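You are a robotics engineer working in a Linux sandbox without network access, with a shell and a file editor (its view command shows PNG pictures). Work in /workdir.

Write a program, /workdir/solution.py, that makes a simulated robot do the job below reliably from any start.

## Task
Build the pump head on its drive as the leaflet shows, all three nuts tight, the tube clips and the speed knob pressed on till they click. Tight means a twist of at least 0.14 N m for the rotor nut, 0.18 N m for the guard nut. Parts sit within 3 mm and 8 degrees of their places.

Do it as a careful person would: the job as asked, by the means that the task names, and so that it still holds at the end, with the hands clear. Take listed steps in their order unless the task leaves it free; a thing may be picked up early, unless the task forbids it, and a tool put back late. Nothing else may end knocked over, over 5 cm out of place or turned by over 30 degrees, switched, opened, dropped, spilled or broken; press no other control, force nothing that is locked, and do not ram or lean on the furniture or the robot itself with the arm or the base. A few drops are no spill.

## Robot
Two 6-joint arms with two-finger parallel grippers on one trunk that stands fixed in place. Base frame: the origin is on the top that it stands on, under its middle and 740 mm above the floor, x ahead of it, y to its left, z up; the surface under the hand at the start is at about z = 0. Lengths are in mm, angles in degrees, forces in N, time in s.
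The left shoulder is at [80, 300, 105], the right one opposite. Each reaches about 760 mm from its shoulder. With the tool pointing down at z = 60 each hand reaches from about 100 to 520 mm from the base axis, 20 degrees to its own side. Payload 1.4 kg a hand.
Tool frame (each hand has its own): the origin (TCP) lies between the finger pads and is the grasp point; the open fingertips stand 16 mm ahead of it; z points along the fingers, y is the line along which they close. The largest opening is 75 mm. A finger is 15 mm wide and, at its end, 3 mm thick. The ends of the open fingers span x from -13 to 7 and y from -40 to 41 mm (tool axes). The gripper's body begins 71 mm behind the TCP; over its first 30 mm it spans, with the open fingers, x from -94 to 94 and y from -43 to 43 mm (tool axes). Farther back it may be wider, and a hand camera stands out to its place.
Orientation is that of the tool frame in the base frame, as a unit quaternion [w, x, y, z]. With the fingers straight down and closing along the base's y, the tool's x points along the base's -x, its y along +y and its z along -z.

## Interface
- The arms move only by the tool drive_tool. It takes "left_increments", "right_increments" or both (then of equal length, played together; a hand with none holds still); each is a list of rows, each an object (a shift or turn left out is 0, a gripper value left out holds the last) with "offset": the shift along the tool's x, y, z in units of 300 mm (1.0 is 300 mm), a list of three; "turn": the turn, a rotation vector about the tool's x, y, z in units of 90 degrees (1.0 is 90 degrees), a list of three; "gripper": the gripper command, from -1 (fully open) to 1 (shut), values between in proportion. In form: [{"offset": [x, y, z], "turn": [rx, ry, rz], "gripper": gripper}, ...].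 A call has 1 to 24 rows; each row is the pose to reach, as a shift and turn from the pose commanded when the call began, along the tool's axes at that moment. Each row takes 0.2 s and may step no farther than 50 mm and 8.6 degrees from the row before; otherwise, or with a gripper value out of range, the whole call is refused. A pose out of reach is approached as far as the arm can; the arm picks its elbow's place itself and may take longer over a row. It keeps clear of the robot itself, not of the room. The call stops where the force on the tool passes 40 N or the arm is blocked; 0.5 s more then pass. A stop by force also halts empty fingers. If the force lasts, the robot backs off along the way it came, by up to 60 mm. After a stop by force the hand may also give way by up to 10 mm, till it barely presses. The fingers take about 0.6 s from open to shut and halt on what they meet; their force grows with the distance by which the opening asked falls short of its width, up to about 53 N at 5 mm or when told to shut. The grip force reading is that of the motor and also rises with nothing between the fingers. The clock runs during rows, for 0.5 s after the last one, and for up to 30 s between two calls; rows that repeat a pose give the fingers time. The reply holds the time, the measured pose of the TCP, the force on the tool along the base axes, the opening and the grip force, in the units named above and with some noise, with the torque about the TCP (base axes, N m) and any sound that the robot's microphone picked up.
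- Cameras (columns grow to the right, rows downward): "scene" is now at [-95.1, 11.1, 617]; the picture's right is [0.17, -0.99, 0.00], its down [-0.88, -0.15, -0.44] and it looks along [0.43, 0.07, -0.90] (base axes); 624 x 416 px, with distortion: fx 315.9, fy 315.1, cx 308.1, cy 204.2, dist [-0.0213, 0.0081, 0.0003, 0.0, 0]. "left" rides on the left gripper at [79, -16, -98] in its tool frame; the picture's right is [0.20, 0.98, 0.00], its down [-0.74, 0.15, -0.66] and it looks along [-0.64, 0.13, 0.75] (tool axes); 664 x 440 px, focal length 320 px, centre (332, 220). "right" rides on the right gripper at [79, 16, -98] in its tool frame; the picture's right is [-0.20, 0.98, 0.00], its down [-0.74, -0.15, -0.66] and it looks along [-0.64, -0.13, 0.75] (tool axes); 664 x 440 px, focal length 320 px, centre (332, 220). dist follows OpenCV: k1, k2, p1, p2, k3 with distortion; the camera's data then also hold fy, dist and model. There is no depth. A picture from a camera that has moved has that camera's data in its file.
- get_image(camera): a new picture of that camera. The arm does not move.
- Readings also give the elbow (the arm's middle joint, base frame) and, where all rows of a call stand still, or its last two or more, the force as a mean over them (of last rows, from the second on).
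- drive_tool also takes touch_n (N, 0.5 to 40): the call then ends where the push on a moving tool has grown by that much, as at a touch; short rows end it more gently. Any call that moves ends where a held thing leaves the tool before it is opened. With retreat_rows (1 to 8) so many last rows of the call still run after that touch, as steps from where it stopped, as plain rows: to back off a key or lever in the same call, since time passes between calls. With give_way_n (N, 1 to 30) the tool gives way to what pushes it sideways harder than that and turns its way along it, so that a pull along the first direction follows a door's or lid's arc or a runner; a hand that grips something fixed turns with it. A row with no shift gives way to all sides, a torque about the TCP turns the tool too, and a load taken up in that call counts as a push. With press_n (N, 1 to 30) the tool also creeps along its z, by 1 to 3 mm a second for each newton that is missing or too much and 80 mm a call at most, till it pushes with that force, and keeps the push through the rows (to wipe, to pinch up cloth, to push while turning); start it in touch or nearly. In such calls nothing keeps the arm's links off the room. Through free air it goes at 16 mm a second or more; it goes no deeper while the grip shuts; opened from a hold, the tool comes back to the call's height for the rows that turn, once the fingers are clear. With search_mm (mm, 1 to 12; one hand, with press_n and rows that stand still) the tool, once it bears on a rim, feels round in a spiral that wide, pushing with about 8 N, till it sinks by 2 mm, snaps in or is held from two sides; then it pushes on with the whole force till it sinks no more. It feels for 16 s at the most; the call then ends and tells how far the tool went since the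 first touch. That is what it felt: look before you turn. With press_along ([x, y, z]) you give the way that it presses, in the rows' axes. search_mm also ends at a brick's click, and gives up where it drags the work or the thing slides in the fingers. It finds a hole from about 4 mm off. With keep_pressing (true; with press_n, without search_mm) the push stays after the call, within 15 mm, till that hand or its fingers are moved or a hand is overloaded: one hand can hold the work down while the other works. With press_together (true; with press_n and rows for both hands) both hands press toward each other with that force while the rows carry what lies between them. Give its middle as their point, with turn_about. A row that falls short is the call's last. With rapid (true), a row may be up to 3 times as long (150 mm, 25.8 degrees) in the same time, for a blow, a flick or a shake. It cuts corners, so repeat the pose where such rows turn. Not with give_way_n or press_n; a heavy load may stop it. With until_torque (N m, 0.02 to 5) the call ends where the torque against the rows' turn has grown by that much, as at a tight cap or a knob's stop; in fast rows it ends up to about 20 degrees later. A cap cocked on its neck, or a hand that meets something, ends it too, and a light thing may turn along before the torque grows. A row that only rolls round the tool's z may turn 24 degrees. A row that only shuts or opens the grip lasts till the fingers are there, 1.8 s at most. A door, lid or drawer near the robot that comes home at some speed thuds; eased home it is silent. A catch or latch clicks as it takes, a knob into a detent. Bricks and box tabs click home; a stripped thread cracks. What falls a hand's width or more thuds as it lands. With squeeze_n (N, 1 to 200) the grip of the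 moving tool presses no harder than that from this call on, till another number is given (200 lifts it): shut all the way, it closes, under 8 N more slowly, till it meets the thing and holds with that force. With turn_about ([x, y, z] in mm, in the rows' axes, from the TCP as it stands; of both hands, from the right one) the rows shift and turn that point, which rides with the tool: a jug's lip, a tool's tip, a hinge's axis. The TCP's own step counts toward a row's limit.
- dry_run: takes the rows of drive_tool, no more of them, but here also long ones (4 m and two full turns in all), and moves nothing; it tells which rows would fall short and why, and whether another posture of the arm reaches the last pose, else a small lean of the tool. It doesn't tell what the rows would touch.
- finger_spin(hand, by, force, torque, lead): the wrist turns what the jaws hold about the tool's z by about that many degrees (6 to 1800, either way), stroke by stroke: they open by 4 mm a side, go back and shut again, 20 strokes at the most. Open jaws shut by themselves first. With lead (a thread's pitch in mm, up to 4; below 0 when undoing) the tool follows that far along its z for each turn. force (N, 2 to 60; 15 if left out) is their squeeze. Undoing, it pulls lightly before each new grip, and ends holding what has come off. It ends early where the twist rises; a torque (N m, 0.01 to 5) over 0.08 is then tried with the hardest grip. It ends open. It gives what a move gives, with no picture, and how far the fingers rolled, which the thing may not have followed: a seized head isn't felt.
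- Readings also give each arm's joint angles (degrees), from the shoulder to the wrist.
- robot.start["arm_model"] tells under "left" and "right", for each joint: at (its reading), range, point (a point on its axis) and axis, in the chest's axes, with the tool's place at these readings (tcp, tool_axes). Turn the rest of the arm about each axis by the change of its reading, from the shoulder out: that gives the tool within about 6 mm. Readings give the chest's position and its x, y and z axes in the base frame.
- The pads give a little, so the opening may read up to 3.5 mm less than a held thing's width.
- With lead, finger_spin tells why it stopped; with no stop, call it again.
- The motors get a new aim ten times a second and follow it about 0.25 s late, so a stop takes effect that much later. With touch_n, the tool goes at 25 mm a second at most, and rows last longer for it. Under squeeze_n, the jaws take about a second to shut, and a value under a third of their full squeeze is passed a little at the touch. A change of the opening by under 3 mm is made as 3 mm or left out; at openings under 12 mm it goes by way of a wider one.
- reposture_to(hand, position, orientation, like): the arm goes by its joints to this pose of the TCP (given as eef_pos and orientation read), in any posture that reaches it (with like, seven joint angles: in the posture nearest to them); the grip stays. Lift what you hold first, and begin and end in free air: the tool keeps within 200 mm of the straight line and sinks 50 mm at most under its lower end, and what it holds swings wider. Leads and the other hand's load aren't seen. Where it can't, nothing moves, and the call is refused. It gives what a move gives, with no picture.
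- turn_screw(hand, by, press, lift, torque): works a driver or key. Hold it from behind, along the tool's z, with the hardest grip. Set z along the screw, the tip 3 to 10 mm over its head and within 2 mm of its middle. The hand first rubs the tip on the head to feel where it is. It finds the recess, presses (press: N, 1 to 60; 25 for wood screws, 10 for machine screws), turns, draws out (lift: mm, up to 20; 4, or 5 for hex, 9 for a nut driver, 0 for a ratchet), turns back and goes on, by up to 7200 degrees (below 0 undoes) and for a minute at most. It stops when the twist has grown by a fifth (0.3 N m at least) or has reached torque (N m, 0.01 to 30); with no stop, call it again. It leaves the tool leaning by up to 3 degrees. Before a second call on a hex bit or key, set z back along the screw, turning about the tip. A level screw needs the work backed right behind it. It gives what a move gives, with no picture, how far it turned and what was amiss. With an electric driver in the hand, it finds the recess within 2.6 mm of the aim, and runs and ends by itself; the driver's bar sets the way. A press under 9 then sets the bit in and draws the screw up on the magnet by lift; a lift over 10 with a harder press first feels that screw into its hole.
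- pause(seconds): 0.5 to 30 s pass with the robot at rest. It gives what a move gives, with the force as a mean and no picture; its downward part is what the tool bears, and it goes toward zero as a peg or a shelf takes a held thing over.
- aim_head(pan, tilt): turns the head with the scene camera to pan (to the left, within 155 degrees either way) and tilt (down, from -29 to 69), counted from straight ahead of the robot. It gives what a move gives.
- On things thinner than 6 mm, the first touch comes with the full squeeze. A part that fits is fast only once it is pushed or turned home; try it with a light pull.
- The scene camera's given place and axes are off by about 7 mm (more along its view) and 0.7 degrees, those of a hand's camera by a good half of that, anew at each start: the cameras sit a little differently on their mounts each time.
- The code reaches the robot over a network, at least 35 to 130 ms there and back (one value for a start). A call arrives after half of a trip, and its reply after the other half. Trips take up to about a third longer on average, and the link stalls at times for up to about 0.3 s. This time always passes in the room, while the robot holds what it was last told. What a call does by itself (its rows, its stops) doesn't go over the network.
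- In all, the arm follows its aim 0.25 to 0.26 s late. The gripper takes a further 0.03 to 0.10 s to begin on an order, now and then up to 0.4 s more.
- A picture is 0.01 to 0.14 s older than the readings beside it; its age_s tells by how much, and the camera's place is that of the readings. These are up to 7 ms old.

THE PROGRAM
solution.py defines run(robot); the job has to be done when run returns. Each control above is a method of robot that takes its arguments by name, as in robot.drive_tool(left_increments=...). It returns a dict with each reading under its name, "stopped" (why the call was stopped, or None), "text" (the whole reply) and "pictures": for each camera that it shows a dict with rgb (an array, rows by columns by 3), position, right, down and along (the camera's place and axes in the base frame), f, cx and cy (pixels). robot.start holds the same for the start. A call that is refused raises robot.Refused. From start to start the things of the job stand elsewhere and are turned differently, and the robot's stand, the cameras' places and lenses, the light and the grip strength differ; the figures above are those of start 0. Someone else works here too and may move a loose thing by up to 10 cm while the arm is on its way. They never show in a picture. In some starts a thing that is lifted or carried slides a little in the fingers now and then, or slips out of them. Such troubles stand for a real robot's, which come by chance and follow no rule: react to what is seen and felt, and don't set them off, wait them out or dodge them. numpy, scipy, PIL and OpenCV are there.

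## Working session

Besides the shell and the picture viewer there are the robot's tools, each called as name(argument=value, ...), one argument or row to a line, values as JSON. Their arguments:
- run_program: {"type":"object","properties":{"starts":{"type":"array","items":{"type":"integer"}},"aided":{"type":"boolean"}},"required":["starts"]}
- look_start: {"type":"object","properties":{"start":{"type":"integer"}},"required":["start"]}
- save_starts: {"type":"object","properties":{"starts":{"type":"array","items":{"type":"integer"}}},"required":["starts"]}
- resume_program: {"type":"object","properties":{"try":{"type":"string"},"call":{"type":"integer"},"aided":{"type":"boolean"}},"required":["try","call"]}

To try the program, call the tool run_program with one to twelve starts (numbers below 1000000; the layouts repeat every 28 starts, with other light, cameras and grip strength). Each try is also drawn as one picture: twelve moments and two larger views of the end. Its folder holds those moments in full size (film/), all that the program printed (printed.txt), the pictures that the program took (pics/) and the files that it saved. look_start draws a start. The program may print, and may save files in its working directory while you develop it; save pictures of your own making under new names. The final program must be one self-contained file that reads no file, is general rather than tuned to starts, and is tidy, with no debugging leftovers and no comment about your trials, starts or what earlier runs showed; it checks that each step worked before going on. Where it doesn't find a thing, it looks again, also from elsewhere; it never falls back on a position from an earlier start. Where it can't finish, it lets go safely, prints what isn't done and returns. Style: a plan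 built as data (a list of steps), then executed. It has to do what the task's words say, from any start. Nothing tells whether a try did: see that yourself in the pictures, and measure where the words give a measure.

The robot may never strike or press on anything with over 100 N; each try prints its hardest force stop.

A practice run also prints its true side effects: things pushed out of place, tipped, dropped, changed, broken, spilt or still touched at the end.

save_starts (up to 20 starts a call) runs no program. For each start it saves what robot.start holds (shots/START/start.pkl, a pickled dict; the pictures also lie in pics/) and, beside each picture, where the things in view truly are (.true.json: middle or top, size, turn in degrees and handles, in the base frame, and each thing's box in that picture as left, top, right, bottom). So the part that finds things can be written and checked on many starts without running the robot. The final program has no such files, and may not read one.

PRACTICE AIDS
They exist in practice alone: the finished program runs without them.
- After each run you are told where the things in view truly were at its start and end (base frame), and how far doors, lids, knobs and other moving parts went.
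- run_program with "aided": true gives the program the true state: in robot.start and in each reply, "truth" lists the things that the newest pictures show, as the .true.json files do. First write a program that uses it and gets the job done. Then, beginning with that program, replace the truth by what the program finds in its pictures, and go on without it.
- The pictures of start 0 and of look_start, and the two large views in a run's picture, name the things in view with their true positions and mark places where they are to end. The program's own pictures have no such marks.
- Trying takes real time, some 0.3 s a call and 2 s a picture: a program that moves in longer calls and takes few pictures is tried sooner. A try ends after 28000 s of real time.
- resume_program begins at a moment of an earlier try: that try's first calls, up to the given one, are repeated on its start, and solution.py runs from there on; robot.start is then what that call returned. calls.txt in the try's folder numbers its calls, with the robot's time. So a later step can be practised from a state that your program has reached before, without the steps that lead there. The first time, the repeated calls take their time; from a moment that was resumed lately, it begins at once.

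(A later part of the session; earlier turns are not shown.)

View /workdir/runs/029_start490/film.png

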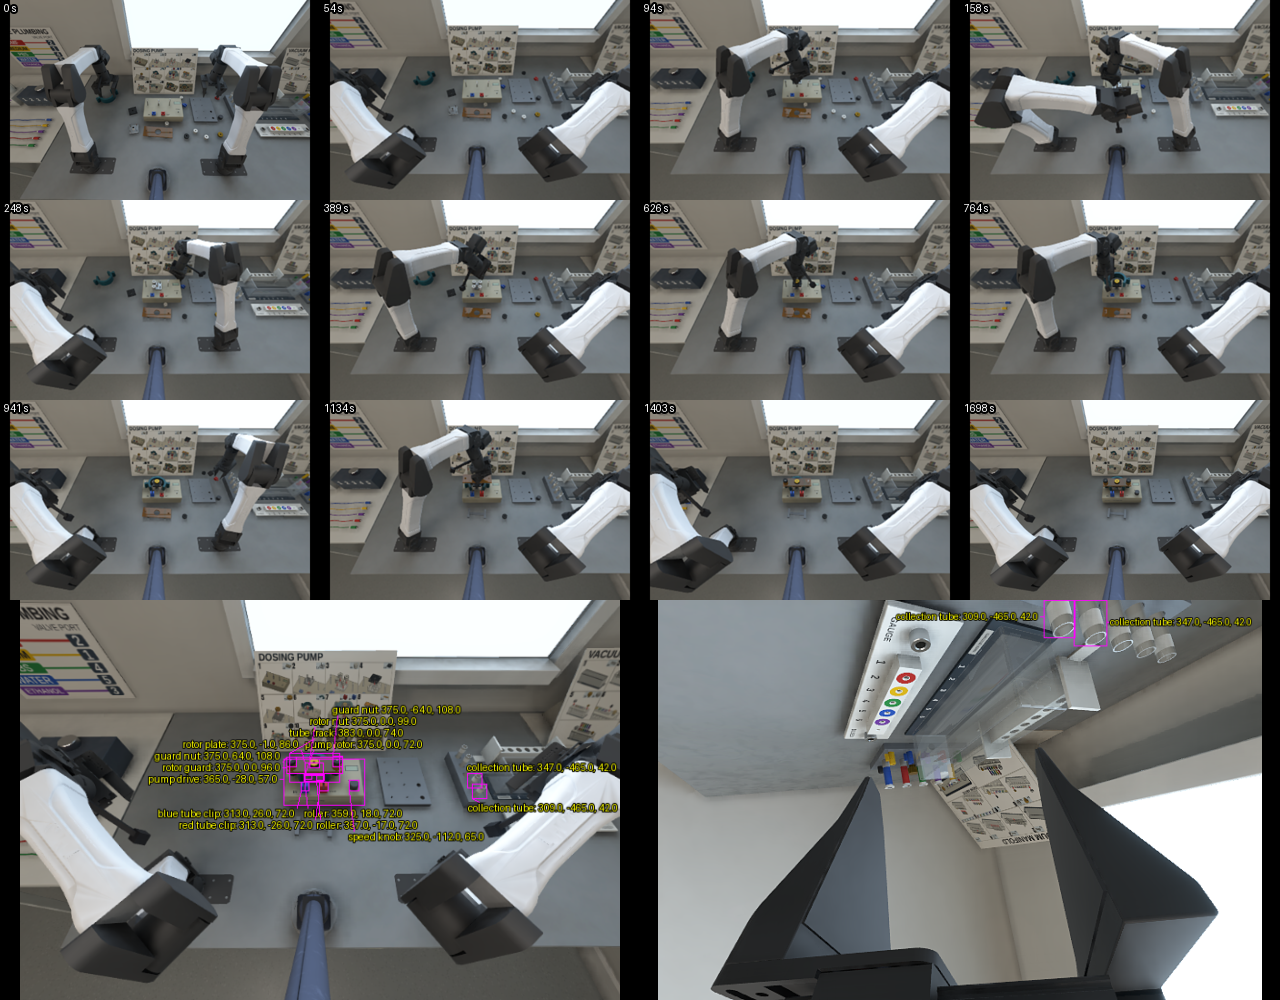

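View /workdir/runs/029_start492/film.png

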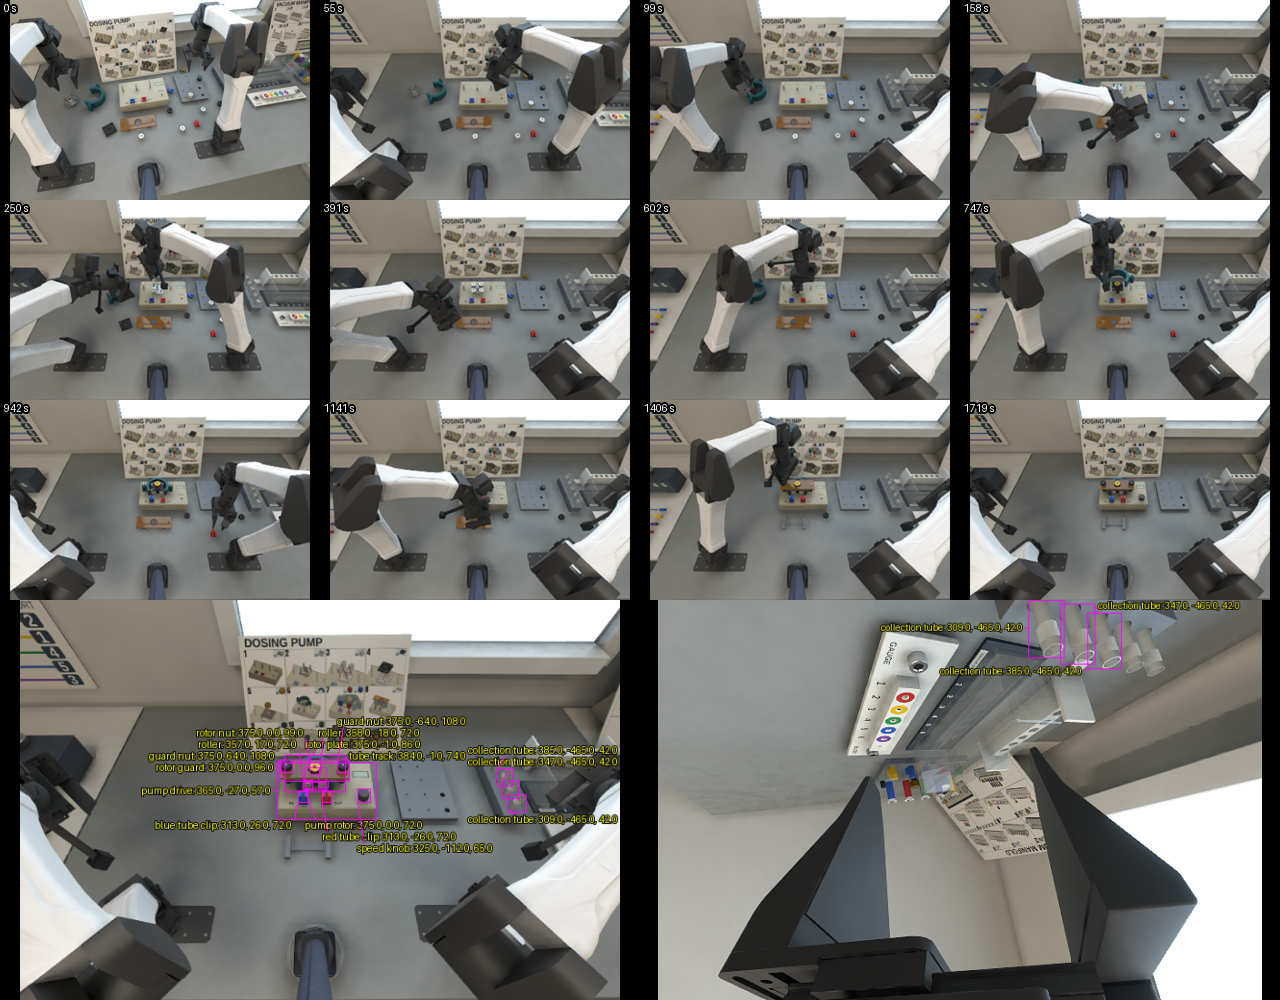

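View /workdir/runs/029_start501/film.png

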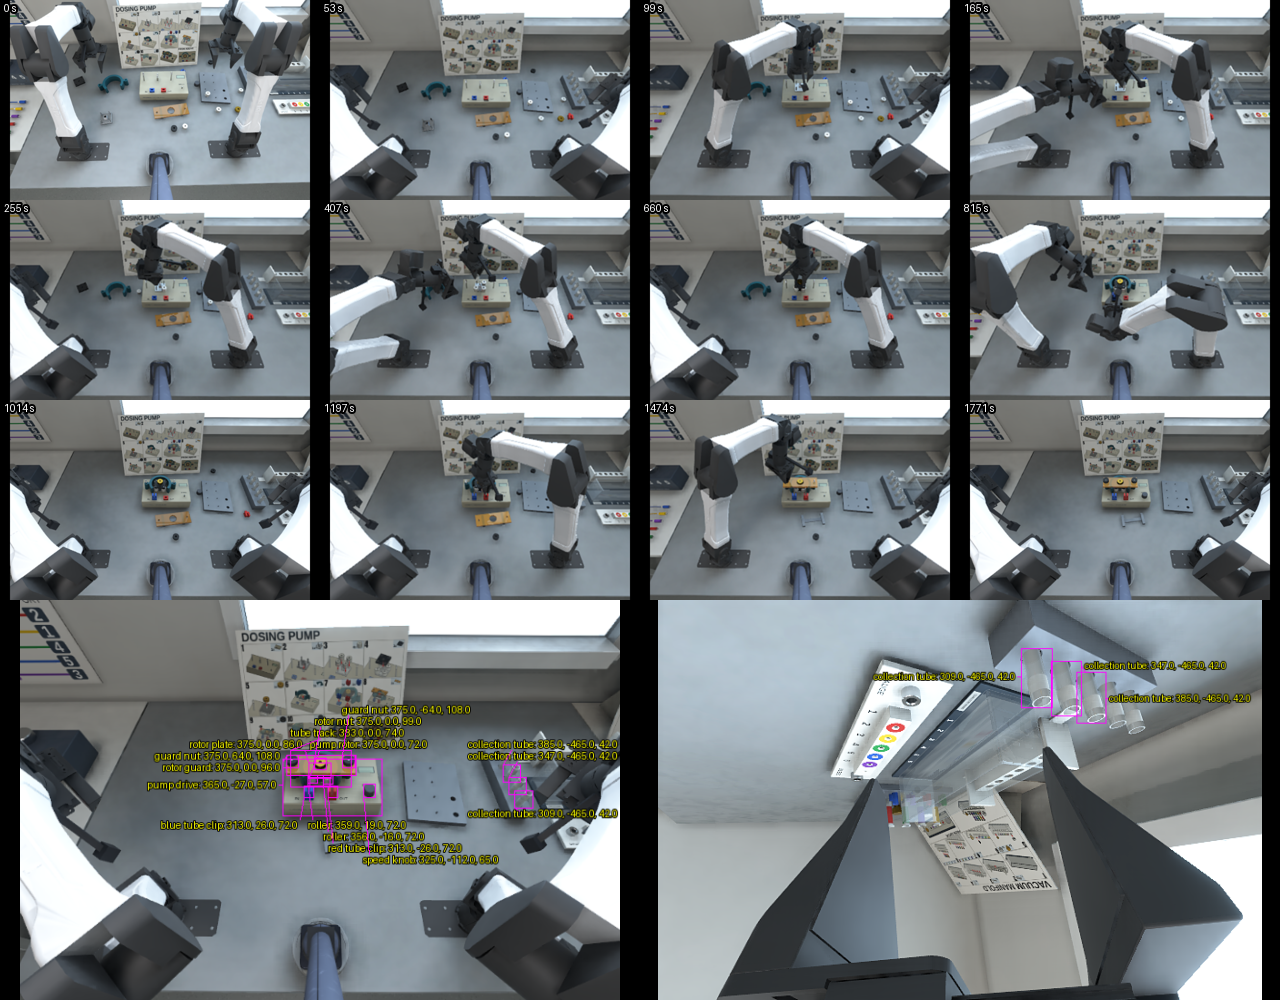

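```bash
cd /workdir; for s in 490 492 501; do echo "== $s"; cat runs/029_start$s/printed.txt | head -40; done; cmp runs/029_start490/solution.py solution.py && echo identical; grep -nE "open\(|pickle|\.load\(|imread|truth|imwrite|\.save" solution.py | head
```

```text
== 490
rotor: done
roller 1: done
roller 2: done
roller 3: done
roller 4: done
plate: done
rotor nut: done
track: the track has slipped out of the fingers
track: done
blue clip: done
red clip: the red clip has slipped out of the fingers
red clip: done
guard: done
guard nut 1: done
guard nut 2: done
knob: done
The pump head is built.
== 492
rotor: done
roller 1: done
roller 2: done
roller 3: done
roller 4: done
plate: done
rotor nut: done
track: the track has slipped out of the fingers
track: done
blue clip: done
red clip: the red clip has slipped out of the fingers
red clip: done
guard: done
guard nut 1: done
guard nut 2: done
knob: done
The pump head is built.
== 501
rotor: done
roller 1: done
roller 2: the roller 2 has slipped out of the fingers
roller 2: done
roller 3: done
roller 4: done
plate: done
rotor nut: done
track: done
blue clip: done
red clip: the robot does not let the arm go that way
red clip: the red clip has slipped out of the fingers
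red clip: the robot does not let the arm go that way
red clip: done
guard: done
guard nut 1: done
guard nut 2: done
knob: done
The pump head is built.
identical
4:learns from these fits how far the arms' readings lie from the truth. Lengths are in mm, angles in degrees.
```

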